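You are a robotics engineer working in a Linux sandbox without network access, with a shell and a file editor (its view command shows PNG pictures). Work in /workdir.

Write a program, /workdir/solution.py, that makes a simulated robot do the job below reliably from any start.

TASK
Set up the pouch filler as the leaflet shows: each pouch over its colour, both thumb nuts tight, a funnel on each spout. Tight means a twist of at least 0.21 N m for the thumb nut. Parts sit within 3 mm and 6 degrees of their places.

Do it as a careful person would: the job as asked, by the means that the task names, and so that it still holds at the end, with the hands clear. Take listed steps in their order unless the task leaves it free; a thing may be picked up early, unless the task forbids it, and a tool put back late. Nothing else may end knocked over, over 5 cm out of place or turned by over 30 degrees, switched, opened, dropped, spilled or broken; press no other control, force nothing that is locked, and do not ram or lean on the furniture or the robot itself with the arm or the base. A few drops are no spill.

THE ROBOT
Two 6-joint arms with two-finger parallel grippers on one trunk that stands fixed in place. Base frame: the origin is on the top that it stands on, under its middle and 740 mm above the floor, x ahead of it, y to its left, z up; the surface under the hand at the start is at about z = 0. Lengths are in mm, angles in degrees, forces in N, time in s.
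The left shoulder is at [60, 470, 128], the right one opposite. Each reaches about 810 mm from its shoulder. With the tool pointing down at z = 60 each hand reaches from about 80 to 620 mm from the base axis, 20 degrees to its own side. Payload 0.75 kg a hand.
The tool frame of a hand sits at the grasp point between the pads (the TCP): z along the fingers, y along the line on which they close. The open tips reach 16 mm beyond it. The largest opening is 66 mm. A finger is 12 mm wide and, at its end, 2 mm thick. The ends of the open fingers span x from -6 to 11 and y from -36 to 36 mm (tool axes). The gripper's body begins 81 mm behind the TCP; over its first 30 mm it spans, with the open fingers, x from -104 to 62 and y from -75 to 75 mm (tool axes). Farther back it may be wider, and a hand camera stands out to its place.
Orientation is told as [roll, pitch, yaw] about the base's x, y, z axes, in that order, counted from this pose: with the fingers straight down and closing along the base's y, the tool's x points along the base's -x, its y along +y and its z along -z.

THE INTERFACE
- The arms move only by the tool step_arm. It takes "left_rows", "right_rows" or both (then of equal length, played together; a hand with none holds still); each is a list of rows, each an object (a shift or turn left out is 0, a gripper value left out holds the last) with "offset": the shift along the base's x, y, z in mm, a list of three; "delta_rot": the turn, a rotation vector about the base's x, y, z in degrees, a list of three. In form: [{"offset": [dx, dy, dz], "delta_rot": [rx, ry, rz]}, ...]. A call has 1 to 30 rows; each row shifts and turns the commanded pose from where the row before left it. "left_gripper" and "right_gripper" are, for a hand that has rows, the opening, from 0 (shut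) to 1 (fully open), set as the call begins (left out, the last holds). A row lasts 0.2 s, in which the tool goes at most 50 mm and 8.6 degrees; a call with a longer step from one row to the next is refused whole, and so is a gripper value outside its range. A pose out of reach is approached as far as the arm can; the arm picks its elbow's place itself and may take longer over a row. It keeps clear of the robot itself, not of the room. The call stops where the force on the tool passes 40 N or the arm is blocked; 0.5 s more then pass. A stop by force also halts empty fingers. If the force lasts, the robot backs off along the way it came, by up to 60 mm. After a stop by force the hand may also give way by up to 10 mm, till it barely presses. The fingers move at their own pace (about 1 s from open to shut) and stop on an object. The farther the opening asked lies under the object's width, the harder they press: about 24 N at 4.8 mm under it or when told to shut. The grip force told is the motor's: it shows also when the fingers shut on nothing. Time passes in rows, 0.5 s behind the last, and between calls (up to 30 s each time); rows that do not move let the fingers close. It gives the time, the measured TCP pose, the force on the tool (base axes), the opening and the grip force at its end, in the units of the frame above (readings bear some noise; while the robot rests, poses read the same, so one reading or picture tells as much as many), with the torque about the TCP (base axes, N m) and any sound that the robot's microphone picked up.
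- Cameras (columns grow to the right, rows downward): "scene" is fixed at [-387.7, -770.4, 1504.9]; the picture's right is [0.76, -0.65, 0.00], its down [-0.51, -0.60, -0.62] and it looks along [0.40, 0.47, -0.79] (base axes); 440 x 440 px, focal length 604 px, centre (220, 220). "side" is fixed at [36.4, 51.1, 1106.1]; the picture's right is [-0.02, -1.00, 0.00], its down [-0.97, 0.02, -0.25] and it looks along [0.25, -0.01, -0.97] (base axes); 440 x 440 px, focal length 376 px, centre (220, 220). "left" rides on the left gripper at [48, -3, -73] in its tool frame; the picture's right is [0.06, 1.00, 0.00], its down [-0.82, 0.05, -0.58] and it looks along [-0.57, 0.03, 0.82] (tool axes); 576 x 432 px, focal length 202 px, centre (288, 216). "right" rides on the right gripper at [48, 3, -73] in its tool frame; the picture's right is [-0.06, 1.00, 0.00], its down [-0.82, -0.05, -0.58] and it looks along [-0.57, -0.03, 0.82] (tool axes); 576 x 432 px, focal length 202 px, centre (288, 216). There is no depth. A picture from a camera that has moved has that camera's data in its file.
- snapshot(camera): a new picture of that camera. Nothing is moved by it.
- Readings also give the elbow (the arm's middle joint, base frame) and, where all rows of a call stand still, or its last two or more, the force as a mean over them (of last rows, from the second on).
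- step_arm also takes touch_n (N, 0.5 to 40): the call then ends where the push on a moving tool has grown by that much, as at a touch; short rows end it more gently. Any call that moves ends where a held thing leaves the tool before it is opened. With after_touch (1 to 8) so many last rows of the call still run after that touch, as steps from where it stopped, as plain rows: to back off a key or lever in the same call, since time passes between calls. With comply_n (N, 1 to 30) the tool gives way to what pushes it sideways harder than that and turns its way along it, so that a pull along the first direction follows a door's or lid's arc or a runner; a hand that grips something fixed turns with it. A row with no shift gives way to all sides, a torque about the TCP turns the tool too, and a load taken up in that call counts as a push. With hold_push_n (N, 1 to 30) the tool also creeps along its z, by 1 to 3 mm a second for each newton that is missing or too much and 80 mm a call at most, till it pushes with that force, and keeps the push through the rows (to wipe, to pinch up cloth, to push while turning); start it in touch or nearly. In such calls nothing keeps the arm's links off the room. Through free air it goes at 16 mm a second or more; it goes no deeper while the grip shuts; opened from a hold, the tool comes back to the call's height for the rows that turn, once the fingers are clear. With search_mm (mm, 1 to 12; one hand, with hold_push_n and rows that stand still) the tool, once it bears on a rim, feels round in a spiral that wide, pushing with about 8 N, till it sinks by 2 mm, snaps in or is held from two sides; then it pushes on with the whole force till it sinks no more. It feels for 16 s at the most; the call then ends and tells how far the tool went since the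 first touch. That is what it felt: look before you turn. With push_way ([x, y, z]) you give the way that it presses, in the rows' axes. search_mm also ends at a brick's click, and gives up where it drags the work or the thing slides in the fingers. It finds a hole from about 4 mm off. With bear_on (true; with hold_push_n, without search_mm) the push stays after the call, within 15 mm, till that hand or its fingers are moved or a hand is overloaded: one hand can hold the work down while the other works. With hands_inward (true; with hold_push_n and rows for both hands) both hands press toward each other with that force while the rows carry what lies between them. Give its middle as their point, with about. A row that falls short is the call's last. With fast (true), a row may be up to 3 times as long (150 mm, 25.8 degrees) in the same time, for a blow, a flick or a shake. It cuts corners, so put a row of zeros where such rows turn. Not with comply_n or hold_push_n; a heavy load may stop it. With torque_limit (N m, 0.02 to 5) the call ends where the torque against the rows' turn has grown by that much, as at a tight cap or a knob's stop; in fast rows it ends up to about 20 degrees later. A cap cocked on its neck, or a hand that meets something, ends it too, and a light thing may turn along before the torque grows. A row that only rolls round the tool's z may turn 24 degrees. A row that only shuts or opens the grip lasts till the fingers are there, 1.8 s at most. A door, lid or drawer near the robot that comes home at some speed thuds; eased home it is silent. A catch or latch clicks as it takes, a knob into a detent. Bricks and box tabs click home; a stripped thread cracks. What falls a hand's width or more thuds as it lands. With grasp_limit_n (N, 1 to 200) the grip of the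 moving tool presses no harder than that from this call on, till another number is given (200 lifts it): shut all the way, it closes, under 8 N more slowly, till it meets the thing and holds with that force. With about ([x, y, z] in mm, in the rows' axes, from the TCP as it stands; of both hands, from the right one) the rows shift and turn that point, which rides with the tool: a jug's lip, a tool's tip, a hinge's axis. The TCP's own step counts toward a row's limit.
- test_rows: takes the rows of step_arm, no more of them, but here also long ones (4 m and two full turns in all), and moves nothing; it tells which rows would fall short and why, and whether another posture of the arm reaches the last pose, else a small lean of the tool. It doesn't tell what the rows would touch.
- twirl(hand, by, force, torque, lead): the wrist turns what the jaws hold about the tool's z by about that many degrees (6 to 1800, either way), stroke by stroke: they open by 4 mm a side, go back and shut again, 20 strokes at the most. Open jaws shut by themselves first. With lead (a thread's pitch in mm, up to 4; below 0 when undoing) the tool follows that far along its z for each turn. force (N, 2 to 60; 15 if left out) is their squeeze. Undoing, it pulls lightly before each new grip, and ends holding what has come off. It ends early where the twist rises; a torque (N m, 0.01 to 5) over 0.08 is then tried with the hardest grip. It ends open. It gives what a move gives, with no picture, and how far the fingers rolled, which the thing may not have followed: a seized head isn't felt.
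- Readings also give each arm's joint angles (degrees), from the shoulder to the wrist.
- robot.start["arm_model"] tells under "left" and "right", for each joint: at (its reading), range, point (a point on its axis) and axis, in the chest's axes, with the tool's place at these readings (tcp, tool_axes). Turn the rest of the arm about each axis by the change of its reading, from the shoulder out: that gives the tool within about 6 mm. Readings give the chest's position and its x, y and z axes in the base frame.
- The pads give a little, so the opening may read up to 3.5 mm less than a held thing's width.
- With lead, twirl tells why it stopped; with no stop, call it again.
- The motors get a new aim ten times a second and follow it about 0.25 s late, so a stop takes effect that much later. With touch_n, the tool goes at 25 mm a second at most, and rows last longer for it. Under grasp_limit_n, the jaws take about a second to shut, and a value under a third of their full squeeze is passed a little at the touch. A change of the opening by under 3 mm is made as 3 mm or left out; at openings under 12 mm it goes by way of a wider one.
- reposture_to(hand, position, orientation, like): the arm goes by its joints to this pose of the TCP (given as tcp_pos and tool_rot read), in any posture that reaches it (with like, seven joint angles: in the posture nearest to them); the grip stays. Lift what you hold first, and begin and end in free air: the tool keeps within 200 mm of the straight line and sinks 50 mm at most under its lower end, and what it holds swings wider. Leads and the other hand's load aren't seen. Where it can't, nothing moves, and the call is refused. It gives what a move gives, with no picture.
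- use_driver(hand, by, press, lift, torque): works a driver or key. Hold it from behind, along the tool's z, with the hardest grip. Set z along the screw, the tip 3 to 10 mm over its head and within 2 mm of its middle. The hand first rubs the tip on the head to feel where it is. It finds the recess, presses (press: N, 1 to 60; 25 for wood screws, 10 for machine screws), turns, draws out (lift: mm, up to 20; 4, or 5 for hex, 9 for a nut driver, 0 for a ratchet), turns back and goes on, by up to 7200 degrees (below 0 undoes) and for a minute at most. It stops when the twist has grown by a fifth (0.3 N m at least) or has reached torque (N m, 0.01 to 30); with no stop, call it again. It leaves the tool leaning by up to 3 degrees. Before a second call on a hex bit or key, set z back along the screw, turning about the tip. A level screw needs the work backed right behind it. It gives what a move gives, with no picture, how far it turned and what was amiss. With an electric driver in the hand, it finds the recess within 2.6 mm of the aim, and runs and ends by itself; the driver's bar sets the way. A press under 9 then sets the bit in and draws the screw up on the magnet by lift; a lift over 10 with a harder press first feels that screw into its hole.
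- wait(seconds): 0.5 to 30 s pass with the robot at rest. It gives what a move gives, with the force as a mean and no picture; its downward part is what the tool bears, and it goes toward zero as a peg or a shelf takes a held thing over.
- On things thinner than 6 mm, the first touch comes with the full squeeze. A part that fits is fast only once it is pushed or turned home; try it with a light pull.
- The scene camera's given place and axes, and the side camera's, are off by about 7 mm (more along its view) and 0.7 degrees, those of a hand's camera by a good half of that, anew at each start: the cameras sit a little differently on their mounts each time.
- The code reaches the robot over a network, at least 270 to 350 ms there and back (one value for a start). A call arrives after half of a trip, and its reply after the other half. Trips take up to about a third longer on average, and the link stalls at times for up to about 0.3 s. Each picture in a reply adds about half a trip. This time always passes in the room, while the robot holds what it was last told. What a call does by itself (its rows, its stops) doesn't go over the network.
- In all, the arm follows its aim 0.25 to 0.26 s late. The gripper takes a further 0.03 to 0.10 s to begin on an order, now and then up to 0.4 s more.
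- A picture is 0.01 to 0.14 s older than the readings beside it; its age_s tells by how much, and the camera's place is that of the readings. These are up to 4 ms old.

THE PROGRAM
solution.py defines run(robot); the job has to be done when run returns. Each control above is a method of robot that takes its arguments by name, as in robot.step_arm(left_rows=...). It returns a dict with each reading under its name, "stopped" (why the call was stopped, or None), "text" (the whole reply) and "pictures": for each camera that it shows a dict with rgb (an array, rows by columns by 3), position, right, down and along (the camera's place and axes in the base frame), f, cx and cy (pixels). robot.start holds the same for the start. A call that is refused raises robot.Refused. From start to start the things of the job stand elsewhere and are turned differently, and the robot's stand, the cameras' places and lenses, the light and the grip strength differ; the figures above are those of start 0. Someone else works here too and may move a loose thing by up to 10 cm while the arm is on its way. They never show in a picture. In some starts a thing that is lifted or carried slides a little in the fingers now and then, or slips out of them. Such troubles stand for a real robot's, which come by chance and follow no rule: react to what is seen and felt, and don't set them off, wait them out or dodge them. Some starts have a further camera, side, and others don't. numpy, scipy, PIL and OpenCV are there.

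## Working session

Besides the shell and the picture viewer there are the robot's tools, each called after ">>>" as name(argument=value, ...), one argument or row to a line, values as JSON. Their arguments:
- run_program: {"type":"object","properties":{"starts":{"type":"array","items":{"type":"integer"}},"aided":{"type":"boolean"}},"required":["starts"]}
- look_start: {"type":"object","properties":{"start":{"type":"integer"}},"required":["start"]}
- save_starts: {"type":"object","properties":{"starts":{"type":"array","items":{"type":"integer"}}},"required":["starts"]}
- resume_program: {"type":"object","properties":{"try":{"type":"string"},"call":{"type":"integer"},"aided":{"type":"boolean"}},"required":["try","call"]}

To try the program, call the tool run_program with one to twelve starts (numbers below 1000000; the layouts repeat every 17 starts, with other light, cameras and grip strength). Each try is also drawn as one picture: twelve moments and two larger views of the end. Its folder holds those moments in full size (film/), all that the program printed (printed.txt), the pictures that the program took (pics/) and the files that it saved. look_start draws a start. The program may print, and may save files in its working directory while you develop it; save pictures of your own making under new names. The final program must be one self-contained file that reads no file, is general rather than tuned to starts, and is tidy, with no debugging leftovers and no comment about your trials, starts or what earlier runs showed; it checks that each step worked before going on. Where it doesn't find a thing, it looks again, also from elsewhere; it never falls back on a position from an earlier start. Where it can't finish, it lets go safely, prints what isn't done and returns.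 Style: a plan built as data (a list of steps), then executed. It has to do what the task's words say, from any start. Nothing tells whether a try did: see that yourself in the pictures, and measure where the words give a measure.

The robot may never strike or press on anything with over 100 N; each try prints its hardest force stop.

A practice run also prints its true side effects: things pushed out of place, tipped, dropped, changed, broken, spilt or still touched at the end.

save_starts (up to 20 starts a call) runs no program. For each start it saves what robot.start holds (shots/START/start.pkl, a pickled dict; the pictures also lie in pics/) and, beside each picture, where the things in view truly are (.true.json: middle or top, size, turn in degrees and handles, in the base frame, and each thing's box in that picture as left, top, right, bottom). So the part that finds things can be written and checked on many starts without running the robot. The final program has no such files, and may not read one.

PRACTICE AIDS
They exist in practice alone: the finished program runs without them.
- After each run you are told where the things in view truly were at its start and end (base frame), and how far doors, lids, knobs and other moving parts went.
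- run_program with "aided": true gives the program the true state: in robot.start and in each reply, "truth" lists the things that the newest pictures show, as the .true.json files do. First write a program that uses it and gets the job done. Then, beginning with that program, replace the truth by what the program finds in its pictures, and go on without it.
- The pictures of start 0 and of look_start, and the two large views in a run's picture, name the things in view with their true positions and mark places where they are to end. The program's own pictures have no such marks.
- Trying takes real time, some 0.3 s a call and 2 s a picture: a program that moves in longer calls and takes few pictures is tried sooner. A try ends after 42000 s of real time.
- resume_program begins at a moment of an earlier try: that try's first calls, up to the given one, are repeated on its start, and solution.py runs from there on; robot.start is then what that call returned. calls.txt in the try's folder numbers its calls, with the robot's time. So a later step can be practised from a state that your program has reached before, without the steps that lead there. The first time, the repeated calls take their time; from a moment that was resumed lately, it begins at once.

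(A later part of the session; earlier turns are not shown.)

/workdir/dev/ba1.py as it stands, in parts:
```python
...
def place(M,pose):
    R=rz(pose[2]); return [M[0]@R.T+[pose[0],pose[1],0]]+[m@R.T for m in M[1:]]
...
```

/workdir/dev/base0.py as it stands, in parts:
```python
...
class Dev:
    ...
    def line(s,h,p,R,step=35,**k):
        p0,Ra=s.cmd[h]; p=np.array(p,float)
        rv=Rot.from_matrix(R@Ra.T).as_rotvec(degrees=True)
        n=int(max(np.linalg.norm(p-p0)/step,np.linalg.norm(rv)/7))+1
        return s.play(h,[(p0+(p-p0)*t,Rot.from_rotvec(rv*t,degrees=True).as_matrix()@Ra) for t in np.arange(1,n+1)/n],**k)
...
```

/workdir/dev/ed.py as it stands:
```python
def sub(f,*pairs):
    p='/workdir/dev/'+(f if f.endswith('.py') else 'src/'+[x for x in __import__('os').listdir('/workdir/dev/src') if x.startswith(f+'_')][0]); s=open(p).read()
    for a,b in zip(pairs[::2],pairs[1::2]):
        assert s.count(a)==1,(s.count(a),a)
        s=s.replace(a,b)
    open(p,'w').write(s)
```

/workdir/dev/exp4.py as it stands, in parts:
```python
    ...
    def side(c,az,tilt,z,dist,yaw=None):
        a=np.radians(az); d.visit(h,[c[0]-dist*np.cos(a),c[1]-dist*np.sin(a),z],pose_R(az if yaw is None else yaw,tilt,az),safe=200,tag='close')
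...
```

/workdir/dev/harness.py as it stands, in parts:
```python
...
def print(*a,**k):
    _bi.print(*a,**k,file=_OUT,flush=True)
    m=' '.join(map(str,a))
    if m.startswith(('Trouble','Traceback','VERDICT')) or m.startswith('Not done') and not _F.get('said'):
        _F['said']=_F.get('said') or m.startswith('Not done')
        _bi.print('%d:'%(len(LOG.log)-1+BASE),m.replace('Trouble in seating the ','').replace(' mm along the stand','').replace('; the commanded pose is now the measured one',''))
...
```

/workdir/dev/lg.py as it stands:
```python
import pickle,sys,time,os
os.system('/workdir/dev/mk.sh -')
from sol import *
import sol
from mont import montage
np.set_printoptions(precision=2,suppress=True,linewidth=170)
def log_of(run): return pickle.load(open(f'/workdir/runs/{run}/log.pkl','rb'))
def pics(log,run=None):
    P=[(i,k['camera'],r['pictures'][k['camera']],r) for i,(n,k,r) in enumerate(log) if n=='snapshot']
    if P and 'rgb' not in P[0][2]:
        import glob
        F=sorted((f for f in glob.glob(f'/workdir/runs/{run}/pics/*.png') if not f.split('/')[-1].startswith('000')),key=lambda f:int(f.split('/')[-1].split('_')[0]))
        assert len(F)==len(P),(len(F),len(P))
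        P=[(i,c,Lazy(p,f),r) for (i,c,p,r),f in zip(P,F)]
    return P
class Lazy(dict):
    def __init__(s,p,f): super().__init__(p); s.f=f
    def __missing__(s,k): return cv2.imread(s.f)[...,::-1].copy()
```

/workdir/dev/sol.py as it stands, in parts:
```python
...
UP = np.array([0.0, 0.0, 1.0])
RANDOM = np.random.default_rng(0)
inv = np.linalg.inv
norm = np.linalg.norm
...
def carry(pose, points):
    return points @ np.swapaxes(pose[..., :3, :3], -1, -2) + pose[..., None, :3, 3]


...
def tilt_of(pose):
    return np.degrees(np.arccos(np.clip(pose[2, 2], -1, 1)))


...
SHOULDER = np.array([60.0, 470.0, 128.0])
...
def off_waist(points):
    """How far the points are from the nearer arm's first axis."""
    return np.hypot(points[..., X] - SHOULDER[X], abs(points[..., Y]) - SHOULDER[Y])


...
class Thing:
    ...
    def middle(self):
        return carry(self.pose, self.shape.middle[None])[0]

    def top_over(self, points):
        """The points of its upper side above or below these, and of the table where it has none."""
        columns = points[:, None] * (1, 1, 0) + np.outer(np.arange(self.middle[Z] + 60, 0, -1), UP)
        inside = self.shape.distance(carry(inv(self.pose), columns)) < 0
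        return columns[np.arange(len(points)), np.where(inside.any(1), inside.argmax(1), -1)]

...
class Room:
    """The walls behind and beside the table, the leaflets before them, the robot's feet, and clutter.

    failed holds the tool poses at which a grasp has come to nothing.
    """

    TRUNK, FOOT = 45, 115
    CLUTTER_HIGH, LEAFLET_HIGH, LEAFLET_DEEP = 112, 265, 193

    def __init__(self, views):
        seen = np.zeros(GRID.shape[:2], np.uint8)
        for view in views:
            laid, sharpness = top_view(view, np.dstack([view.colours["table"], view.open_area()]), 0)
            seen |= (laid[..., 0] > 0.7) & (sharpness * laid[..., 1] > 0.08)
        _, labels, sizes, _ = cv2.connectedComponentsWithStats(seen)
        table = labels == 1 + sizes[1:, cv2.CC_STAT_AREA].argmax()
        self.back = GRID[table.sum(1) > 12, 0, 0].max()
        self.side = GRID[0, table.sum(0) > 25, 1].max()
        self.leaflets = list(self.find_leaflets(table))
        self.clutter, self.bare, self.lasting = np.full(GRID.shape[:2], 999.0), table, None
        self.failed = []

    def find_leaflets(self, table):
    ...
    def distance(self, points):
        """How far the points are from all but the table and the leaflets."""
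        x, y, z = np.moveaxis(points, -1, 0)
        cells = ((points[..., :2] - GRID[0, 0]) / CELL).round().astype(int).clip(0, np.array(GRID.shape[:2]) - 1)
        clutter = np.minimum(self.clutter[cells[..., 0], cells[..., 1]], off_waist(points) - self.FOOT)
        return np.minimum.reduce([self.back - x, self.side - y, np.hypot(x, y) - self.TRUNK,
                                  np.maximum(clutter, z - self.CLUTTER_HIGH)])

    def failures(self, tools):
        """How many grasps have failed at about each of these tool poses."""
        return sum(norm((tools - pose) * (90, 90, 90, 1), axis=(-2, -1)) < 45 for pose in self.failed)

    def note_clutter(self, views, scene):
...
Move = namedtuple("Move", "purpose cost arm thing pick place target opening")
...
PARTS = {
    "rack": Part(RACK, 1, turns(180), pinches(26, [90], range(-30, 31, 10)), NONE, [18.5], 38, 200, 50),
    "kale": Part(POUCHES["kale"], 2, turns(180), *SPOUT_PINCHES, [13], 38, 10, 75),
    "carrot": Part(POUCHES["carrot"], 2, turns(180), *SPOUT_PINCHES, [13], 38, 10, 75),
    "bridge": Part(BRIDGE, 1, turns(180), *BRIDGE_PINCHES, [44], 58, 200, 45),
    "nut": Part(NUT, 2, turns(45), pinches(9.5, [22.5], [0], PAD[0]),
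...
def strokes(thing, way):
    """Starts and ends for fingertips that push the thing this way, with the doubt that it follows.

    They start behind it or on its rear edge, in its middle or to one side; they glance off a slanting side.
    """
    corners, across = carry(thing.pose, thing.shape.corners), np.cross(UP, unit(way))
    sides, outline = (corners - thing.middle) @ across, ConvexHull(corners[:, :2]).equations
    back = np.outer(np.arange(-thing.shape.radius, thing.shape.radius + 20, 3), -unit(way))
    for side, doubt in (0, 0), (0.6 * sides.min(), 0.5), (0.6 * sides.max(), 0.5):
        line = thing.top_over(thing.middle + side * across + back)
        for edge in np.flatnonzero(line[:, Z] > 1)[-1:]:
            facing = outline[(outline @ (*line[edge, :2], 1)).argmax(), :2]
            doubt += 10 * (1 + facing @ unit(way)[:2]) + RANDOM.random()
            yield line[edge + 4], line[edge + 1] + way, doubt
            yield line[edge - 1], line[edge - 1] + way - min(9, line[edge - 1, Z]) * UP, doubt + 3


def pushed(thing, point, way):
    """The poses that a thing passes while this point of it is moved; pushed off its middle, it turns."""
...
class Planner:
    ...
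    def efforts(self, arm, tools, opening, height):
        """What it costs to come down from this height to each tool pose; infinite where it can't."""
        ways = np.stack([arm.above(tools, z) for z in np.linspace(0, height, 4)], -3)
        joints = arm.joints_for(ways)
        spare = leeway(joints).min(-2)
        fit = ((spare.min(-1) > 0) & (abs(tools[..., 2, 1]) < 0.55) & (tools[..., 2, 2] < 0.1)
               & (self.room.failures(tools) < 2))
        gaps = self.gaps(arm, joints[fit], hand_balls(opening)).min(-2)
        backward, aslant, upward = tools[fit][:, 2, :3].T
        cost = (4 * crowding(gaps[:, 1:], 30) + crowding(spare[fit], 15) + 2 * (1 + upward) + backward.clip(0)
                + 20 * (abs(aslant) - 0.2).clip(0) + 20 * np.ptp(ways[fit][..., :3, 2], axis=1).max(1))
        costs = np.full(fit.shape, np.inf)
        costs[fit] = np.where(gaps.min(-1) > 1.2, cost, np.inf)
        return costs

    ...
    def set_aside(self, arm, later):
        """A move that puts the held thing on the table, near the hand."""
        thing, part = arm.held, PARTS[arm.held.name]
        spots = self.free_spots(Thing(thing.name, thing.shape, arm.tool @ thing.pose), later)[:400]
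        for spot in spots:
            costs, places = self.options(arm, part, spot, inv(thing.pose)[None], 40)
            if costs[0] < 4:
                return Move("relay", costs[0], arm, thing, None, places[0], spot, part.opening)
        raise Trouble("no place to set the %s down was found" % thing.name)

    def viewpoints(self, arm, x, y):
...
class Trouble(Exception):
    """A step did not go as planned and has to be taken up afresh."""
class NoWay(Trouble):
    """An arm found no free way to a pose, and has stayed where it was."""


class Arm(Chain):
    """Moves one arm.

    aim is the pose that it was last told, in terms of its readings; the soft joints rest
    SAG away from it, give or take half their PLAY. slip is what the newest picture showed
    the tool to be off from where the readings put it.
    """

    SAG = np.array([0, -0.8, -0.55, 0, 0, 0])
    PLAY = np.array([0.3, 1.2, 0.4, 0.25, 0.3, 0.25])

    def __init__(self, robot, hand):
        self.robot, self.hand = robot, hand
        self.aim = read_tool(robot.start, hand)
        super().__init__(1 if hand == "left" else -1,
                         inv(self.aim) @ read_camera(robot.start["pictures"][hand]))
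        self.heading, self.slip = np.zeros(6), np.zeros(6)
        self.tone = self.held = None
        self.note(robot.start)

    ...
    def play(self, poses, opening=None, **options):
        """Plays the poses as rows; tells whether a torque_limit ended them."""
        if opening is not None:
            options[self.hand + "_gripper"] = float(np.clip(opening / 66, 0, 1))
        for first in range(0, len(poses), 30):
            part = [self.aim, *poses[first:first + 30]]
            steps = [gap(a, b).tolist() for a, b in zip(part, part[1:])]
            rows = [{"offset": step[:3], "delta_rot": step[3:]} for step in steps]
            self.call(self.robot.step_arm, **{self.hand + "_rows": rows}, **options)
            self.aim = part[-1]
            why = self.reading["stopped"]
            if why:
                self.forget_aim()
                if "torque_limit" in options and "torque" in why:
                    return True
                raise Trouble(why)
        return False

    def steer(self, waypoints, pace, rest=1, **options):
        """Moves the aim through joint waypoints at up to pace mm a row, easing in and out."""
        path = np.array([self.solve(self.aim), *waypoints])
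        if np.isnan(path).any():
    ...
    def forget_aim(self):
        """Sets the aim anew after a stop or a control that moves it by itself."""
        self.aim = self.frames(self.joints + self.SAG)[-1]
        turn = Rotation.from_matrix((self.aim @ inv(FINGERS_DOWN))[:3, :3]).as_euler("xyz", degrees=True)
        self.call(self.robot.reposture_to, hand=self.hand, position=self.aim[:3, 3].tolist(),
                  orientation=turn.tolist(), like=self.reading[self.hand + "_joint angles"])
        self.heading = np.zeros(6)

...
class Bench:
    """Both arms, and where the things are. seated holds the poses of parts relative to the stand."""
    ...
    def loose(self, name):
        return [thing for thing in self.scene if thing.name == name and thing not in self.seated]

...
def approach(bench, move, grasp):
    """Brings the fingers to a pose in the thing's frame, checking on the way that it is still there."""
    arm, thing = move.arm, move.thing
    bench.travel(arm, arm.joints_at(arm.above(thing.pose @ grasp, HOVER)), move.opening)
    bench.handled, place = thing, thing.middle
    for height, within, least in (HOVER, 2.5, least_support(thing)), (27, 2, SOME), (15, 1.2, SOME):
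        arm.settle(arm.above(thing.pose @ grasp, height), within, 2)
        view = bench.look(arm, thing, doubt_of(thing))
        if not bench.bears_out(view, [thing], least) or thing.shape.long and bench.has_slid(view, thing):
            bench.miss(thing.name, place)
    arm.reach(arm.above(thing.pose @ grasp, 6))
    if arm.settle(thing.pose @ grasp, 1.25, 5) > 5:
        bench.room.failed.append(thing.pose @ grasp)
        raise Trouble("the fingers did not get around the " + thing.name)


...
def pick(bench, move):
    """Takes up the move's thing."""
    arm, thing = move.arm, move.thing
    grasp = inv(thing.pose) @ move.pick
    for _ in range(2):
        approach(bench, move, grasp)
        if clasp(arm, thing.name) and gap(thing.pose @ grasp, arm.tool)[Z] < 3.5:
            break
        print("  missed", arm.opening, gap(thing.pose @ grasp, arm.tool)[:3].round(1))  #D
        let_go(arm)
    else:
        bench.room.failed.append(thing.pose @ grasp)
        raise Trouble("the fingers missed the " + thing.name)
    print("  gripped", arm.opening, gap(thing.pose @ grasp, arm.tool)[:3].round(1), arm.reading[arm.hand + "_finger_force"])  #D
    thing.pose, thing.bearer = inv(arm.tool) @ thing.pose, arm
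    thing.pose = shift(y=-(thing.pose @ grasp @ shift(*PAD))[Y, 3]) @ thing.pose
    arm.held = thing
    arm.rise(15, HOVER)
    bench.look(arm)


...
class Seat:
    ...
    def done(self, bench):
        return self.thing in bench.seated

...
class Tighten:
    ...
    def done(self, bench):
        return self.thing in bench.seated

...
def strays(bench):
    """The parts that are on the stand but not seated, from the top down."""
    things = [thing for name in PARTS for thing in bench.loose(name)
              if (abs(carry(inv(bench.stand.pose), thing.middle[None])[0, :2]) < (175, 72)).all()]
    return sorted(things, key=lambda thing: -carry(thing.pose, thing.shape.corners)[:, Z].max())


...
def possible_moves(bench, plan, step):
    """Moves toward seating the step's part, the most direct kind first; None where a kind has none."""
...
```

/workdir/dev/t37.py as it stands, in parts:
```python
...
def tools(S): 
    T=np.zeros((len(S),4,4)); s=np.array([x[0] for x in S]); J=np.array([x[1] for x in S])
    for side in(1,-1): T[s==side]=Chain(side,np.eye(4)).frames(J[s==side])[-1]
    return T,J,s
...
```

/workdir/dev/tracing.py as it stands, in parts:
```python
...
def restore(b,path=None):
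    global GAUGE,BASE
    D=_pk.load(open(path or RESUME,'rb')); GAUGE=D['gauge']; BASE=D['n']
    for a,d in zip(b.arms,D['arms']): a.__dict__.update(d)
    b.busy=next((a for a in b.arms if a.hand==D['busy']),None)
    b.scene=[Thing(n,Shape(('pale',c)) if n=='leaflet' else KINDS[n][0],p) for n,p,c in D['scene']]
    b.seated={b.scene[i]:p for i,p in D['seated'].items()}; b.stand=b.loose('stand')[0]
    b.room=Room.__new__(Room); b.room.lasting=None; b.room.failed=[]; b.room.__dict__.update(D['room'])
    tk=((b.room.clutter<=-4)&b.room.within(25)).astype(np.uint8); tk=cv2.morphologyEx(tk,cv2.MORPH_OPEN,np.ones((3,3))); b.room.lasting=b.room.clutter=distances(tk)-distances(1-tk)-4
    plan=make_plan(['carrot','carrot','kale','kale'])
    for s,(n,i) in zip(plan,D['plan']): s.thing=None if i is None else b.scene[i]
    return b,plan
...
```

```bash
cd /workdir/dev; python3 - <<'EOF'
from ed import sub
sub('d','''    failed holds the tool poses at which a grasp has come to nothing.
''','''    The trunk leans back and the feet have boxes behind them, so both count as reaching on backward.
''','''        self.failed = []
''','','''        clutter = np.minimum(self.clutter[cells[..., 0], cells[..., 1]], off_waist(points) - self.FOOT)
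        return np.minimum.reduce([self.back - x, self.side - y, np.hypot(x, y) - self.TRUNK,
                                  np.maximum(clutter, z - self.CLUTTER_HIGH)])

    def failures(self, tools):
        """How many grasps have failed at about each of these tool poses."""
        return sum(norm((tools - pose) * (90, 90, 90, 1), axis=(-2, -1)) < 45 for pose in self.failed)
''','''        foot = off_waist(np.maximum(points, (SHOULDER[X], -np.inf, 0))) - self.FOOT
        clutter = np.minimum(self.clutter[cells[..., 0], cells[..., 1]], foot)
        return np.minimum.reduce([self.back - x, self.side - y, np.hypot(x.clip(0), y) - self.TRUNK,
                                  np.maximum(clutter, z - self.CLUTTER_HIGH)])
''')
sub('e','''        fit = ((spare.min(-1) > 0) & (abs(tools[..., 2, 1]) < 0.55) & (tools[..., 2, 2] < 0.1)
               & (self.room.failures(tools) < 2))
''','''        failures = sum((norm((ways - pose) * (90, 90, 90, 1), axis=(-2, -1)) < 45).any(-1) for pose in arm.failed)
        fit = (spare.min(-1) > 0) & (abs(tools[..., 2, 1]) < 0.55) & (tools[..., 2, 2] < 0.1) & (failures < 2)
''','''        """What it costs to come down from this height to each tool pose; infinite where it can't."""
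''','''        """What it costs to come down from this height to each tool pose.

        That is infinite where the arm can't, or has twice failed to.
        """
''','''    They start behind it or on its rear edge, in its middle or to one side; they glance off a slanting side.
''','''    They start behind it or on its rear edge, in its middle or to one side; they glance off a slanting side.
    Where there is no room for that, they drag it by its top.
''','''            yield line[edge - 1], line[edge - 1] + way - min(9, line[edge - 1, Z]) * UP, doubt + 3
''','''            yield line[edge - 1], line[edge - 1] + way - min(9, line[edge - 1, Z]) * UP, doubt + 3
    top, = thing.top_over(thing.middle[None])
    yield top, top + way - min(9, top[Z]) * UP, 10 + RANDOM.random()
''','''        """A move that puts the held thing on the table, near the hand."""
''','''        """A move that puts the held thing on the table near the hand, or else back where it was taken."""
''','''        raise Trouble("no place to set the %s down was found" % thing.name)
''','''        return Move("relay", 0, arm, thing, None, arm.taken_at, arm.taken_at @ thing.pose, part.opening)
''')
sub('f','''    """An arm found no free way to a pose, and has stayed where it was."""
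''','''    """An arm found no free way to a pose."""
''','''    the tool to be off from where the readings put it.
''','''    the tool to be off from where the readings put it. failed lists the tool poses that it
    fell short of, or at which a grasp came to nothing.
''','''        self.heading, self.slip = np.zeros(6), np.zeros(6)
        self.tone = self.held = None
''','''        self.heading, self.slip, self.failed = np.zeros(6), np.zeros(6), []
        self.tone = self.held = self.taken_at = None
''','''                raise Trouble(why)
''','''                raise Trouble(why)
            if "out of reach" in self.reading["text"]:
                self.failed.append(self.aim)
                self.forget_aim()
                raise NoWay("the %s arm fell short of its aim" % self.hand)
''')
sub('h','''        bench.room.failed.append(thing.pose @ grasp)
        raise Trouble("the fingers did not''','''        arm.failed.append(thing.pose @ grasp)
        raise Trouble("the fingers did not''','''        bench.room.failed.append(thing.pose @ grasp)
        raise Trouble("the fingers missed''','''        arm.failed.append(thing.pose @ grasp)
        raise Trouble("the fingers missed''','''    arm.held = thing
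''','''    arm.held, arm.taken_at = thing, arm.tool
''')
sub('i','''    """The parts that are on the stand but not seated, from the top down."""
    things = [thing for name in PARTS for thing in bench.loose(name)
              if (abs(carry(inv(bench.stand.pose), thing.middle[None])[0, :2]) < (175, 72)).all()]
''','''    """The parts that lie on the stand, wholly or with one end, but are not seated; from the top down."""
    things = [thing for name in PARTS for thing in bench.loose(name)
              if (abs(carry(inv(bench.stand.pose) @ thing.pose, thing.shape.skin)[:, :2]) < (164, 62)).all(1).any()]
''')
EOF
sed -i 's/ b.room.failed=\[\];//' tracing.py
cat > t46.py <<'EOF'
from t41 import *
for a in sys.argv[1:]:
    run,cp=a.split(':')
    class R: start=log_of(run)[0][2]
    b,plan=restore(Bench(R),'/workdir/runs/%s/cp%s.pkl'%(run,cp))
    step=next(s for s in plan if not s.done(b)); print(a,[t.name for t in strays(b)],end=': ')
    for _ in range(7):
        t0=time.process_time(); m=next(filter(None,possible_moves(b,plan,step)),None)
        if not m: print('NONE'); break
        print('%s %s %s>%s T%d %.1f (%ds)'%(m.purpose,m.thing.name,m.pick[:3,3].round().astype(int),m.place[:2,3].round().astype(int),tilt_of(m.target),m.cost,time.process_time()-t0),end=' | ',flush=True)
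        if m.purpose=='seat': print(); break
        m.thing.pose=m.target
EOF
timeout 570 python3 t46.py 039_start247:260 039_start240:454 039_start241:378
```

```text
039_start247:260 []: relay carrot [ 335 -234  120]>[ 345 -115] T0 0.3 (10s) | nudge kale [ 363 -295   52]>[ 332 -211] T98 14.1 (5s) | seat kale [ 277 -228   17]>[353 152] T0 4.5 (0s) | 
039_start240:454 ['bridge']: relay bridge [ 206 -181   30]>[  88 -244] T0 0.3 (0s) | relay nut [481 -26  24]>[216 -20] T0 2.3 (8s) | relay nut [106  17  24]>[155  74] T0 3.4 (5s) | seat rack [279 308  37]>[366 -11] T0 1.2 (2s) | 
039_start241:378 []: nudge kale [ -53 -329   37]>[ -12 -250] T99 6.8 (3s) | seat kale [ -16 -244   15]>[355   8] T0 3.6 (0s) | 
```

```bash
cd /workdir; ls; cd dev; ls; wc -l src/*.py; cat mk.sh; diff -r src ../src_034_backup | head -300
```

```text
dev
pics
runs
shots
solution.py
solution_029_final.py
solution_034_final.py
src_028_backup
src_034_backup
start0
tools_list.py
v
P.json
aims.py
ba1.py
base0.py
br.py
calls.py
ed.py
err1.py
err2.py
err3.py
exp1.py
exp2.py
exp3.py
exp4.py
exp5.py
exp6.py
exp7.py
exp8.py
fin.py
fing1.py
fit0.py
fr1.py
fr2.py
harness.py
inhand.py
kin0.py
lay.py
lg.py
lint.py
mk.sh
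mont.py
o.sh
off.py
pl.py
pr.py
probe_tail.py
sag.py
shp.py
shp2.py
sol.py
sq.py
sq2.py
src
t1.py
t10.py
t11.py
t12.py
t13.py
t14.py
t15.py
t16.py
t17.py
t18.py
t19.py
t2.py
t20.py
t21.py
t22.py
t23.py
t24.py
t25.py
t26.py
t27.py
t28.py
t29.py
t3.py
t30.py
t31.py
t32.py
t33.py
t34.py
t35.py
t36.py
t37.py
t38.py
t39.py
t4.py
t40.py
t41.py
t42.py
t42_1.txt
t42_2.txt
t43.py
t44.py
t45.py
t46.py
t5.py
t6.py
t7.py
t8.py
t9.py
tm.py
tracing.py
  168 src/a_geometry.py
  172 src/b_shapes.py
  258 src/c_vision.py
  215 src/d_finding.py
  298 src/e_planning.py
  186 src/f_motion.py
  283 src/g_bench.py
  215 src/h_skills.py
  267 src/i_run.py
 2062 total
#!/bin/bash
# mk.sh - : only sol.py ; mk.sh final ; mk.sh dbg [run cp] 
cd /workdir/dev
( cat src/*.py tracing.py; echo "RESUME=None"; echo "import pickle as _pk" ) > sol.py
case "$1" in
 final) cat src/*.py | grep -v '#D$' > ../solution.py;;
 dbg) ( cat src/*.py tracing.py; if [ -n "$2" ]; then printf "RESUME='/workdir/runs/$2/cp%03d.pkl'\n" $3; else echo "RESUME=None"; fi; echo "FAULTS=${FAULTS:-None}"; cat harness.py ) > ../solution.py;;
esac
diff -r src/d_finding.py ../src_034_backup/d_finding.py
152c152
<     """The walls behind and beside the table, the leaflets before them, the robot's feet, and clutter.
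---
>     """The walls behind and beside the table, the leaflets before them, the robot's feet, and clutter."""
154,157c154
<     The trunk leans back and the feet have boxes behind them, so both count as reaching on backward.
<     """
< 
<     TRUNK, FOOT = 45, 115
---
>     TRUNK, FOOT, FOOT_PLATE, FOOT_PLATE_HIGH = 45, 78, 115, 20
186c183
<                                   off_waist(GRID) - self.FOOT + 15]) > margin
---
>                                   off_waist(GRID) - self.FOOT_PLATE + 15]) > margin
192,195c189,193
<         foot = off_waist(np.maximum(points, (SHOULDER[X], -np.inf, 0))) - self.FOOT
<         clutter = np.minimum(self.clutter[cells[..., 0], cells[..., 1]], foot)
<         return np.minimum.reduce([self.back - x, self.side - y, np.hypot(x.clip(0), y) - self.TRUNK,
<                                   np.maximum(clutter, z - self.CLUTTER_HIGH)])
---
>         waist = off_waist(points)
>         clutter = np.minimum(self.clutter[cells[..., 0], cells[..., 1]], waist - self.FOOT)
>         return np.minimum.reduce([self.back - x, self.side - y, np.hypot(x, y) - self.TRUNK,
>                                   np.maximum(clutter, z - self.CLUTTER_HIGH),
>                                   np.maximum(waist - self.FOOT_PLATE, z - self.FOOT_PLATE_HIGH)])
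diff -r src/e_planning.py ../src_034_backup/e_planning.py
84d83
<     Where there is no room for that, they drag it by its top.
96,97d94
<     top, = thing.top_over(thing.middle[None])
<     yield top, top + way - min(9, top[Z]) * UP, 10 + RANDOM.random()
131,134c128
<         """What it costs to come down from this height to each tool pose.
< 
<         That is infinite where the arm can't, or has twice failed to.
<         """
---
>         """What it costs to come down from this height to each tool pose; infinite where it can't."""
138,139c132
<         failures = sum((norm((ways - pose) * (90, 90, 90, 1), axis=(-2, -1)) < 45).any(-1) for pose in arm.failed)
<         fit = (spare.min(-1) > 0) & (abs(tools[..., 2, 1]) < 0.55) & (tools[..., 2, 2] < 0.1) & (failures < 2)
---
>         fit = (spare.min(-1) > 0) & (abs(tools[..., 2, 1]) < 0.55) & (tools[..., 2, 2] < 0.1)
188c181
<         """A move to a spot from which, among the later things, one more move gets the thing to the target.
---
>         """A move to a spot from which the thing can be taken again among the later things.
190c183
<         Without a target that move is to stand it upright; failing that, some other spot is tried.
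---
>         With a target, one more move has to get it there.
192,195c185,188
<         moves, spots = [], self.free_spots(thing, later)[:400] if self.can_take(arms, thing) else []
<         for spot in spots:
<             waiting, upright = Thing(thing.name, thing.shape, spot), shift(*spot[:2, 3]) @ spin(Z, heading_of(spot))
<             onward = later.move(arms, waiting, *(upright, "relay") if target is None else (target, "seat"))
---
>         moves = []
>         for spot in self.free_spots(thing, later)[:400] if self.can_take(arms, thing) else ():
>             waiting = Thing(thing.name, thing.shape, spot)
>             onward = later.move(arms, waiting, *(spot, "relay") if target is None else (target, "seat"))
201,202d193
<         if target is None and not moves:
<             moves = [self.move(arms, thing, spot, "relay") for spot in RANDOM.permutation(spots)[:30]]
231c222
<         """A move that puts the held thing on the table near the hand, or else back where it was taken."""
---
>         """A move that puts the held thing on the table, near the hand."""
238c229
<         return Move("relay", 0, arm, thing, None, arm.taken_at, arm.taken_at @ thing.pose, part.opening)
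---
>         raise Trouble("no place to set the %s down was found" % thing.name)
diff -r src/f_motion.py ../src_034_backup/f_motion.py
10c10
<     """An arm found no free way to a pose."""
---
>     """An arm found no free way to a pose, and has stayed where it was."""
18,19c18
<     the tool to be off from where the readings put it. failed lists the tool poses that it
<     fell short of, or at which a grasp came to nothing.
---
>     the tool to be off from where the readings put it.
30,31c29,30
<         self.heading, self.slip, self.failed = np.zeros(6), np.zeros(6), []
<         self.tone = self.held = self.taken_at = None
---
>         self.heading, self.slip = np.zeros(6), np.zeros(6)
>         self.tone = self.held = None
70,73d68
<             if "out of reach" in self.reading["text"]:
<                 self.failed.append(self.aim)
<                 self.forget_aim()
<                 raise NoWay("the %s arm fell short of its aim" % self.hand)
diff -r src/h_skills.py ../src_034_backup/h_skills.py
25d24
<         arm.failed.append(thing.pose @ grasp)
47d45
<         arm.failed.append(thing.pose @ grasp)
52c50
<     arm.held, arm.taken_at = thing, arm.tool
---
>     arm.held = thing
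diff -r src/i_run.py ../src_034_backup/i_run.py
162c162
<     """The parts that lie on the stand, wholly or with one end, but are not seated; from the top down."""
---
>     """The parts that are on the stand but not seated, from the top down."""
164c164
<               if (abs(carry(inv(bench.stand.pose) @ thing.pose, thing.shape.skin)[:, :2]) < (164, 62)).all(1).any()]
---
>               if (abs(carry(inv(bench.stand.pose), thing.middle[None])[0, :2]) < (175, 72)).all()]
```

```bash
cd /workdir/dev; cat src/a_geometry.py | head -60; cat src/e_planning.py
```

```text
"""Sets up the pouch filler: rack, pouches, bridge, thumb nuts and funnels.

Both hand cameras first survey the table. One fit of the things' outlines to all these
pictures gives the things' poses and the errors of the arms' readings. The job is then
a list of steps, each of which picks one part, seats it and checks the result in new
pictures. Lengths are in mm, angles in degrees; poses are 4 x 4 matrices.
"""
import itertools
from collections import Counter, namedtuple
from contextlib import suppress

import cv2
import numpy as np
from scipy.ndimage import map_coordinates
from scipy.sparse.csgraph import dijkstra
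from scipy.spatial import ConvexHull
from scipy.spatial.transform import Rotation
from scipy.stats import siegelslopes


# ---------------------------------------------------------------------------- poses

X, Y, Z = 0, 1, 2
UP = np.array([0.0, 0.0, 1.0])
RANDOM = np.random.default_rng(0)
inv = np.linalg.inv
norm = np.linalg.norm


def shift(x=0.0, y=0.0, z=0.0):
    pose = np.eye(4)
    pose[:3, 3] = x, y, z
    return pose


def spin(axis, degrees):
    """The turn about one axis; an array of angles gives an array of poses."""
    angle = np.radians(degrees)
    pose = np.zeros(np.shape(angle) + (4, 4)) + np.eye(4)
    i, j = (axis + 1) % 3, (axis + 2) % 3
    pose[..., i, i] = pose[..., j, j] = np.cos(angle)
    pose[..., j, i], pose[..., i, j] = np.sin(angle), -np.sin(angle)
    return pose


def turns(step):
    return spin(Z, np.arange(0, 360, step))


def carry(pose, points):
    return points @ np.swapaxes(pose[..., :3, :3], -1, -2) + pose[..., None, :3, 3]


def nudged(pose, step):
    """The pose shifted by step[:3] and turned about its own origin by step[3:]."""
    result = pose + np.zeros(step.shape[:-1] + (4, 4))
    result[..., :3, :3] = Rotation.from_rotvec(np.radians(step[..., 3:])).as_matrix() @ pose[..., :3, :3]
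    result[..., :3, 3] += step[..., :3]
    return result



# ------------------------------------------------------------- grasps and free ways

Part = namedtuple("Part", "shape count turns grasps spares widths opening squeeze entry")
Move = namedtuple("Move", "purpose cost arm thing pick place target opening")


def pinches(z, headings, leans, off_centre=0.0):
    """Tool poses, in a part's frame, that put the pads on its axis at height z."""
    return np.array([shift(z=z) @ spin(Z, heading) @ spin(Y, lean) @ FINGERS_DOWN
                     @ shift(off_centre) @ shift(*-PAD) for heading in headings for lean in leans])


NONE = np.zeros((0, 4, 4))
SPOUT_PINCHES = (pinches(106, (80, 90, 100), range(-60, 1, 10)),
                 pinches(106, range(0, 180, 15), range(-110, 111, 10)))
BRIDGE_PINCHES = (pinches(8, [0], range(-35, 36, 5)),
                  np.concatenate([shift(x) @ pinches(8, [0], range(-40, 41, 20)) for x in (-35, 35)]))
FUNNEL_PINCHES = (pinches(47, [0], range(-100, 101, 10)),
                  np.r_[pinches(47, [0], range(110, 251, 10)), pinches(13, [0], range(85, 276, 15))])
PARTS = {
    "rack": Part(RACK, 1, turns(180), pinches(26, [90], range(-30, 31, 10)), NONE, [18.5], 38, 200, 50),
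    "kale": Part(POUCHES["kale"], 2, turns(180), *SPOUT_PINCHES, [13], 38, 10, 75),
    "carrot": Part(POUCHES["carrot"], 2, turns(180), *SPOUT_PINCHES, [13], 38, 10, 75),
    "bridge": Part(BRIDGE, 1, turns(180), *BRIDGE_PINCHES, [44], 58, 200, 45),
    "nut": Part(NUT, 2, turns(45), pinches(9.5, [22.5], [0], PAD[0]),
                pinches(12, [22.5], range(-180, 180, 5)), [28], 46, 200, 40),
    "funnel": Part(FUNNEL, 4, turns(15), *FUNNEL_PINCHES, [52.6, 31.6], 66, 200, 65)}
FINGERTIPS = pinches(9, range(0, 360, 30), (-40, -20, 0, 20))
HOVER = 55

ARM_BALLS = {1: np.array([(0, 0, z, 45) for z in (150, 225, 300)]),
             2: np.array([(x, 0, 0, 42) for x in range(0, 301, 60)])}
BODY_BALLS = [(48, 0, -88, 22), (-82, 0, -112, 31), (-45, 0, -118, 26), (0, 0, -135, 40), (0, 0, -170, 36),
              *[(0, y, -98, 25) for y in (-52, -26, 0, 26, 52)]]
FINGER_BALLS = np.concatenate([
    np.array(tip) + np.outer([0, 0.1, 0.22, 0.4, 0.65, 1], np.subtract(root, tip)) for tip, root in (
        ((9, 1, 16.7, 0), (9, 36, -37, 2)), ((9, 1, 16.7, 0), (21, 8, -46, 2)),
        ((-1.3, 1, 16, 0), (-26, 8, -57, 2)), ((-1.3, 2, 16, 0), (-21, 29, -57, 2)),
        ((4, 3, 10, 2), (-2, 19, -62, 24)))])
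KNUCKLE_BALLS = [(15, 29, -49, 8), (-19, 29, -60, 8)]


def hand_balls(opening, held=None):
    """Balls (x, y, z, radius) in the tool frame that cover the hand and what it holds."""
    finger = np.r_[FINGER_BALLS, KNUCKLE_BALLS] + (0, opening / 2, 0, 0)
    balls = [BODY_BALLS, finger, finger * (1, -1, 1, 1)]
    if held:
        skin = carry(held.pose, held.shape.skin)
        balls.append(np.c_[skin, np.full(len(skin), 2)])
    return np.concatenate(balls)


def gaps_to(things, room, points, radii):
    """The least distance of each set of balls to the table, the room and each of the things."""
    gaps = [(points[..., Z] - radii).min(-1), (room.distance(points) - radii).min(-1)]
    for thing in things:
        corners = carry(thing.pose, thing.shape.corners)
        outside = np.maximum(corners.min(0) - points, points - corners.max(0)).max(-1) - radii
        near = outside < 40
        outside[near] = (thing.shape.distance(carry(inv(thing.pose), points[near]))
                         - np.broadcast_to(radii, near.shape)[near])
        gaps.append(outside.min(-1))
    return np.stack(gaps, -1)


def crowding(gaps, wanted):
    return (np.maximum(1 - gaps / wanted, 0)**2).sum(-1)


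def leeway(joints):
    """How far the joints are from their limits and the wrist from the waist's axis; below 0 is too near."""
    lean, bend = np.radians(joints[..., 1:2]), np.radians(joints[..., 2:3])
    wrist = UPPER_ARM * np.sin(lean) + ELBOW_OFFSET * np.cos(lean) + FOREARM * np.sin(lean + bend)
    limits = np.minimum(joints - JOINT_LOW, JOINT_HIGH - joints)
    return np.nan_to_num(np.concatenate([limits, (wrist - 100) / 5], -1), nan=-99)


def strokes(thing, way):
    """Starts and ends for fingertips that push the thing this way, with the doubt that it follows.

    They start behind it or on its rear edge, in its middle or to one side; they glance off a slanting side.
    Where there is no room for that, they drag it by its top.
    """
    corners, across = carry(thing.pose, thing.shape.corners), np.cross(UP, unit(way))
    sides, outline = (corners - thing.middle) @ across, ConvexHull(corners[:, :2]).equations
    back = np.outer(np.arange(-thing.shape.radius, thing.shape.radius + 20, 3), -unit(way))
    for side, doubt in (0, 0), (0.6 * sides.min(), 0.5), (0.6 * sides.max(), 0.5):
        line = thing.top_over(thing.middle + side * across + back)
        for edge in np.flatnonzero(line[:, Z] > 1)[-1:]:
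            facing = outline[(outline @ (*line[edge, :2], 1)).argmax(), :2]
            doubt += 10 * (1 + facing @ unit(way)[:2]) + RANDOM.random()
            yield line[edge + 4], line[edge + 1] + way, doubt
            yield line[edge - 1], line[edge - 1] + way - min(9, line[edge - 1, Z]) * UP, doubt + 3
    top, = thing.top_over(thing.middle[None])
    yield top, top + way - min(9, top[Z]) * UP, 10 + RANDOM.random()


def pushed(thing, point, way):
    """The poses that a thing passes while this point of it is moved; pushed off its middle, it turns."""
    poses, reach = [thing.pose], thing.shape.radius / 2
    marks = carry(inv(thing.pose), np.array([thing.middle, point]))
    for _ in range(6):
        middle, point = carry(poses[-1], marks)
        lever = np.cross(UP, point - middle) / reach
        turn = lever @ way / 6 / (1 + lever @ lever)
        poses.append(shift(*middle + way / 6 - turn * lever) @ spin(Z, np.degrees(turn / reach))
                     @ shift(*-middle) @ poses[-1])
    return np.array(poses)


class Planner:
    """Finds grasps and ways among the given things."""

    def __init__(self, room, things):
        self.room, self.things = room, [thing for thing in things if not thing.bearer]

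    def without(self, thing):
        return Planner(self.room, [other for other in self.things if other is not thing])

    def gaps(self, arm, joints, hand):
        frames, balls = arm.true_frames(joints), {**ARM_BALLS, 6: hand}
        points = np.concatenate([carry(frames[link], balls[link][:, :3]) for link in balls], -2)
        radii = np.concatenate([balls[link][:, 3] for link in balls])
        gaps = gaps_to(self.things, self.room, points, radii)
        other_arm = (points[..., 1] * arm.side - radii).min(-1) + 290
        return np.concatenate([gaps, other_arm[..., None]], -1)

    def efforts(self, arm, tools, opening, height):
        """What it costs to come down from this height to each tool pose.

        That is infinite where the arm can't, or has twice failed to.
        """
        ways = np.stack([arm.above(tools, z) for z in np.linspace(0, height, 4)], -3)
        joints = arm.joints_for(ways)
        spare = leeway(joints).min(-2)
        failures = sum((norm((ways - pose) * (90, 90, 90, 1), axis=(-2, -1)) < 45).any(-1) for pose in arm.failed)
        fit = (spare.min(-1) > 0) & (abs(tools[..., 2, 1]) < 0.55) & (tools[..., 2, 2] < 0.1) & (failures < 2)
        gaps = self.gaps(arm, joints[fit], hand_balls(opening)).min(-2)
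        backward, aslant, upward = tools[fit][:, 2, :3].T
        cost = (4 * crowding(gaps[:, 1:], 30) + crowding(spare[fit], 15) + 2 * (1 + upward) + backward.clip(0)
                + 20 * (abs(aslant) - 0.2).clip(0) + 20 * np.ptp(ways[fit][..., :3, 2], axis=1).max(1))
        costs = np.full(fit.shape, np.inf)
        costs[fit] = np.where(gaps.min(-1) > 1.2, cost, np.inf)
        return costs

    def options(self, arm, part, pose, grasps, height):
        """For each grasp, the cost and the tool pose of its best turn about the part's axis."""
        tools = pose @ part.turns[:, None] @ grasps
        costs = self.efforts(arm, tools, part.opening, height)
        return costs.min(0), tools[costs.argmin(0), np.arange(len(grasps))]

    def move(self, arms, thing, target, purpose="seat"):
        """The easiest way to take the thing to the target with one grasp, or None."""
        part, planner, moves = PARTS[thing.name], self.without(thing), []
        grasps, entry = (part.grasps, part.entry) if purpose == "seat" else (np.r_[part.grasps, part.spares], 40)
        for arm in arms:
            taking, picks = planner.options(arm, part, thing.pose, grasps, HOVER)
            able = np.isfinite(taking)
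            if able.any():
                putting, places = planner.options(arm, part, target, grasps[able], entry)
                costs = taking[able] + putting + norm(grasps[able, :2, 3], axis=1) / 20
                best = costs.argmin()
                moves.append(Move(purpose, costs[best], arm, thing, picks[able][best], places[best], target,
                                  part.opening))
        return cheapest(moves)

    def can_take(self, arms, thing):
        return self.move(arms, thing, thing.pose, "relay") is not None

    def free_spots(self, thing, later):
        """Poses on the bare table where the thing could wait, the nearest and roomiest first."""
        others = self.without(thing).things + later.things
        spots = GRID[::8, ::8][(self.room.bare & self.room.within(60) & (GRID[..., 0] > 70))[::8, ::8]]
        spots = spots[(abs(spots[:, 1]) < 380) & (spots[:, 0] < 520)]
        shape = thing.shape
        rests = [spin(Z, heading_of(thing.pose)) @ pose for rest in shape.rests
                 if tilt_of(rest) < tilt_of(thing.pose) + 40 for pose in shape.headings(rest, 45)]
        poses = np.array([shift(*spot) @ rest for spot in spots for rest in rests])
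        gaps = gaps_to(others, self.room, carry(poses, shape.skin), 0)[:, 1:]
        costs = (3 * crowding(gaps, 40) + norm(poses[:, :2, 3] - thing.pose[:2, 3], axis=1) / 300
                 - poses[:, 2, 2] / 2)
        clear = gaps.min(1) > 18
        return poses[clear][costs[clear].argsort()]

    def relay(self, arms, thing, later, target=None):
        """A move to a spot from which, among the later things, one more move gets the thing to the target.

        Without a target that move is to stand it upright; failing that, some other spot is tried.
        """
        moves, spots = [], self.free_spots(thing, later)[:400] if self.can_take(arms, thing) else []
        for spot in spots:
            waiting, upright = Thing(thing.name, thing.shape, spot), shift(*spot[:2, 3]) @ spin(Z, heading_of(spot))
            onward = later.move(arms, waiting, *(upright, "relay") if target is None else (target, "seat"))
            first = onward and self.move(arms, thing, spot, "relay")
            if first:
                moves.append(first._replace(cost=first.cost + onward.cost))
                if len(moves) == 12 or moves[-1].cost < 1:
                    break
        if target is None and not moves:
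            moves = [self.move(arms, thing, spot, "relay") for spot in RANDOM.permutation(spots)[:30]]
        return cheapest(moves)

    def nudge(self, arms, thing):
        """A move that pushes a thing out into the open with the shut fingertips, or None."""
        planner, moves = self.without(thing), []
        ways = carry(spin(Z, RANDOM.uniform(0, 30)), np.r_[circle(45, 0, sides=12), circle(90, 0, sides=12)])
        for way in ways[ways[:, X] >= min(100 - thing.middle[X], 0)]:
            for start, end, doubt in strokes(thing, way):
                poses = pushed(thing, end - way, way)
                gaps = gaps_to(planner.things, self.room, carry(poses, thing.shape.skin), 0)[:, 1:]
                if (gaps < np.minimum(gaps[0] - 2, 3)).any():
                    continue
                move = cheapest(self.push(arm, thing, start, end, poses[-1]) for arm in arms)
                if move:
                    awkward = crowding(gaps, 60) + (off_waist(poses[:, :3, 3]) - 530).clip(0) / 25
                    stuck = not planner.can_take(arms, Thing(thing.name, thing.shape, move.target))
                    if not stuck or awkward[-1] <= awkward[0]:
                        moves.append(move._replace(cost=move.cost + doubt + awkward[-1] + 5 * stuck))
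        return cheapest(moves)

    def push(self, arm, thing, start, end, target):
        """The easiest way for the shut fingertips to push the thing from start to end."""
        planner, picks, places = self.without(thing), shift(*start) @ FINGERTIPS, shift(*end) @ FINGERTIPS
        costs = (self.efforts(arm, picks, 0, HOVER) + planner.efforts(arm, (picks + places) / 2, 0, 0)
                 + planner.efforts(arm, places, 0, HOVER)) / 6
        return Move("nudge", costs.min(), arm, thing, picks[costs.argmin()], places[costs.argmin()], target, 0)

    def set_aside(self, arm, later):
        """A move that puts the held thing on the table near the hand, or else back where it was taken."""
        thing, part = arm.held, PARTS[arm.held.name]
        spots = self.free_spots(Thing(thing.name, thing.shape, arm.tool @ thing.pose), later)[:400]
        for spot in spots:
            costs, places = self.options(arm, part, spot, inv(thing.pose)[None], 40)
            if costs[0] < 4:
                return Move("relay", costs[0], arm, thing, None, places[0], spot, part.opening)
        return Move("relay", 0, arm, thing, None, arm.taken_at, arm.taken_at @ thing.pose, part.opening)

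    def viewpoints(self, arm, x, y):
        """Joint readings from which the hand's camera sees this place from several sides."""
        sight = arm.mount @ shift(0, -100, 240)
        tools = np.array([shift(x, y, 70) @ spin(Z, heading) @ spin(Y, lean) @ FINGERS_DOWN @ shift(*-sight[:3, 3])
                          for heading in range(0, 360, 20) for lean in (-45, -30, 5, 20)])
        joints = arm.joints_for(tools[self.efforts(arm, tools, 66, 0) < 2])
        return joints[joints[:, 5].argsort()][::len(joints) // 5 + 1]

    def hazards(self, arm, joints, hand):
        """The gaps at these joint readings, and the risk there; a load is to stay low and over free table."""
        gaps = self.gaps(arm, joints, hand)
        risks = 40 * crowding(gaps, 40) + 150 * crowding(gaps, 22)
        if arm.held:
            load = carry(arm.true_tool(joints) @ arm.held.pose, arm.held.shape.skin[::2])
            below = gaps_to(self.things, self.room, np.minimum(load, (np.inf, np.inf, 12)), 0)
            fall = load[..., Z].min(-1) / 70
            risks += fall**2 + (2 + 3 * fall) * crowding(below[:, 1:].clip(0), 40)
        return gaps, risks

    def route(self, arm, start, end, hand):
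        """Joint waypoints from start to end that keep clear of everything, or None.

        They are the cheapest path through random postures, whose links are checked as needed.
        """
        least = np.minimum(self.gaps(arm, np.array([start, end]), hand).min(0) - 3, 12)
        steps = RANDOM.normal(size=(900, 6)) * (80, 80, 0, 15, 15, 15) * RANDOM.random((900, 1))
        steps[:, Z] = RANDOM.random(900)**1.5 * 220
        steps[:12] = np.outer(np.repeat(np.arange(1, 7), 2), (0, 0, 30, 0, 0, 0))
        shares = np.resize([0, 1], 900) + np.r_[np.zeros(12), np.resize([0, 0, 1, -1], 888) * RANDOM.random(888)]
        anchors = arm.true_tool(start + np.outer(shares, end - start))
        if arm.held:
            steps[12::3, Z] = (anchors[:, Z, 3].min() - anchors[12::3, Z, 3]) * RANDOM.uniform(0.5, 1.2, 296)
        nodes = arm.joints_for(nudged(anchors, steps))
        nodes = np.r_[[start, end], nodes[leeway(nodes).min(1) > 0]]
        gaps, risks = self.hazards(arm, nodes, hand)
        nodes, risks = [values[(gaps > least).all(1)][:200] for values in (nodes, risks)]
        lengths = norm((nodes[:, None] - nodes) * (1, 1, 1, 0.3, 0.5, 0.2), axis=-1)
        costs = 20 + lengths * (1 + (risks[:, None] + risks) / 2)
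        checked = np.eye(len(nodes), dtype=bool)
        while True:
            totals, after = dijkstra(costs, indices=1, return_predecessors=True, directed=False)
            if not np.isfinite(totals[0]):
                return None
            path = [0]
            while path[-1] != 1:
                path.append(after[path[-1]])
            links = [link for link in zip(path, path[1:]) if not checked[link]]
            if not links:
                return list(nodes[path[1:]])
            for i, j in links:
                gaps, risks = self.hazards(arm, np.linspace(nodes[i], nodes[j], 4 + int(lengths[i, j] / 2)), hand)
                cost = 20 + lengths[i, j] * (1 + risks.mean())
                costs[i, j] = costs[j, i] = cost if (gaps > least).all() else np.inf
                checked[i, j] = checked[j, i] = True


def cheapest(moves):
    return min((move for move in moves if move and np.isfinite(move.cost)), key=lambda move: move.cost,
               default=None)
```

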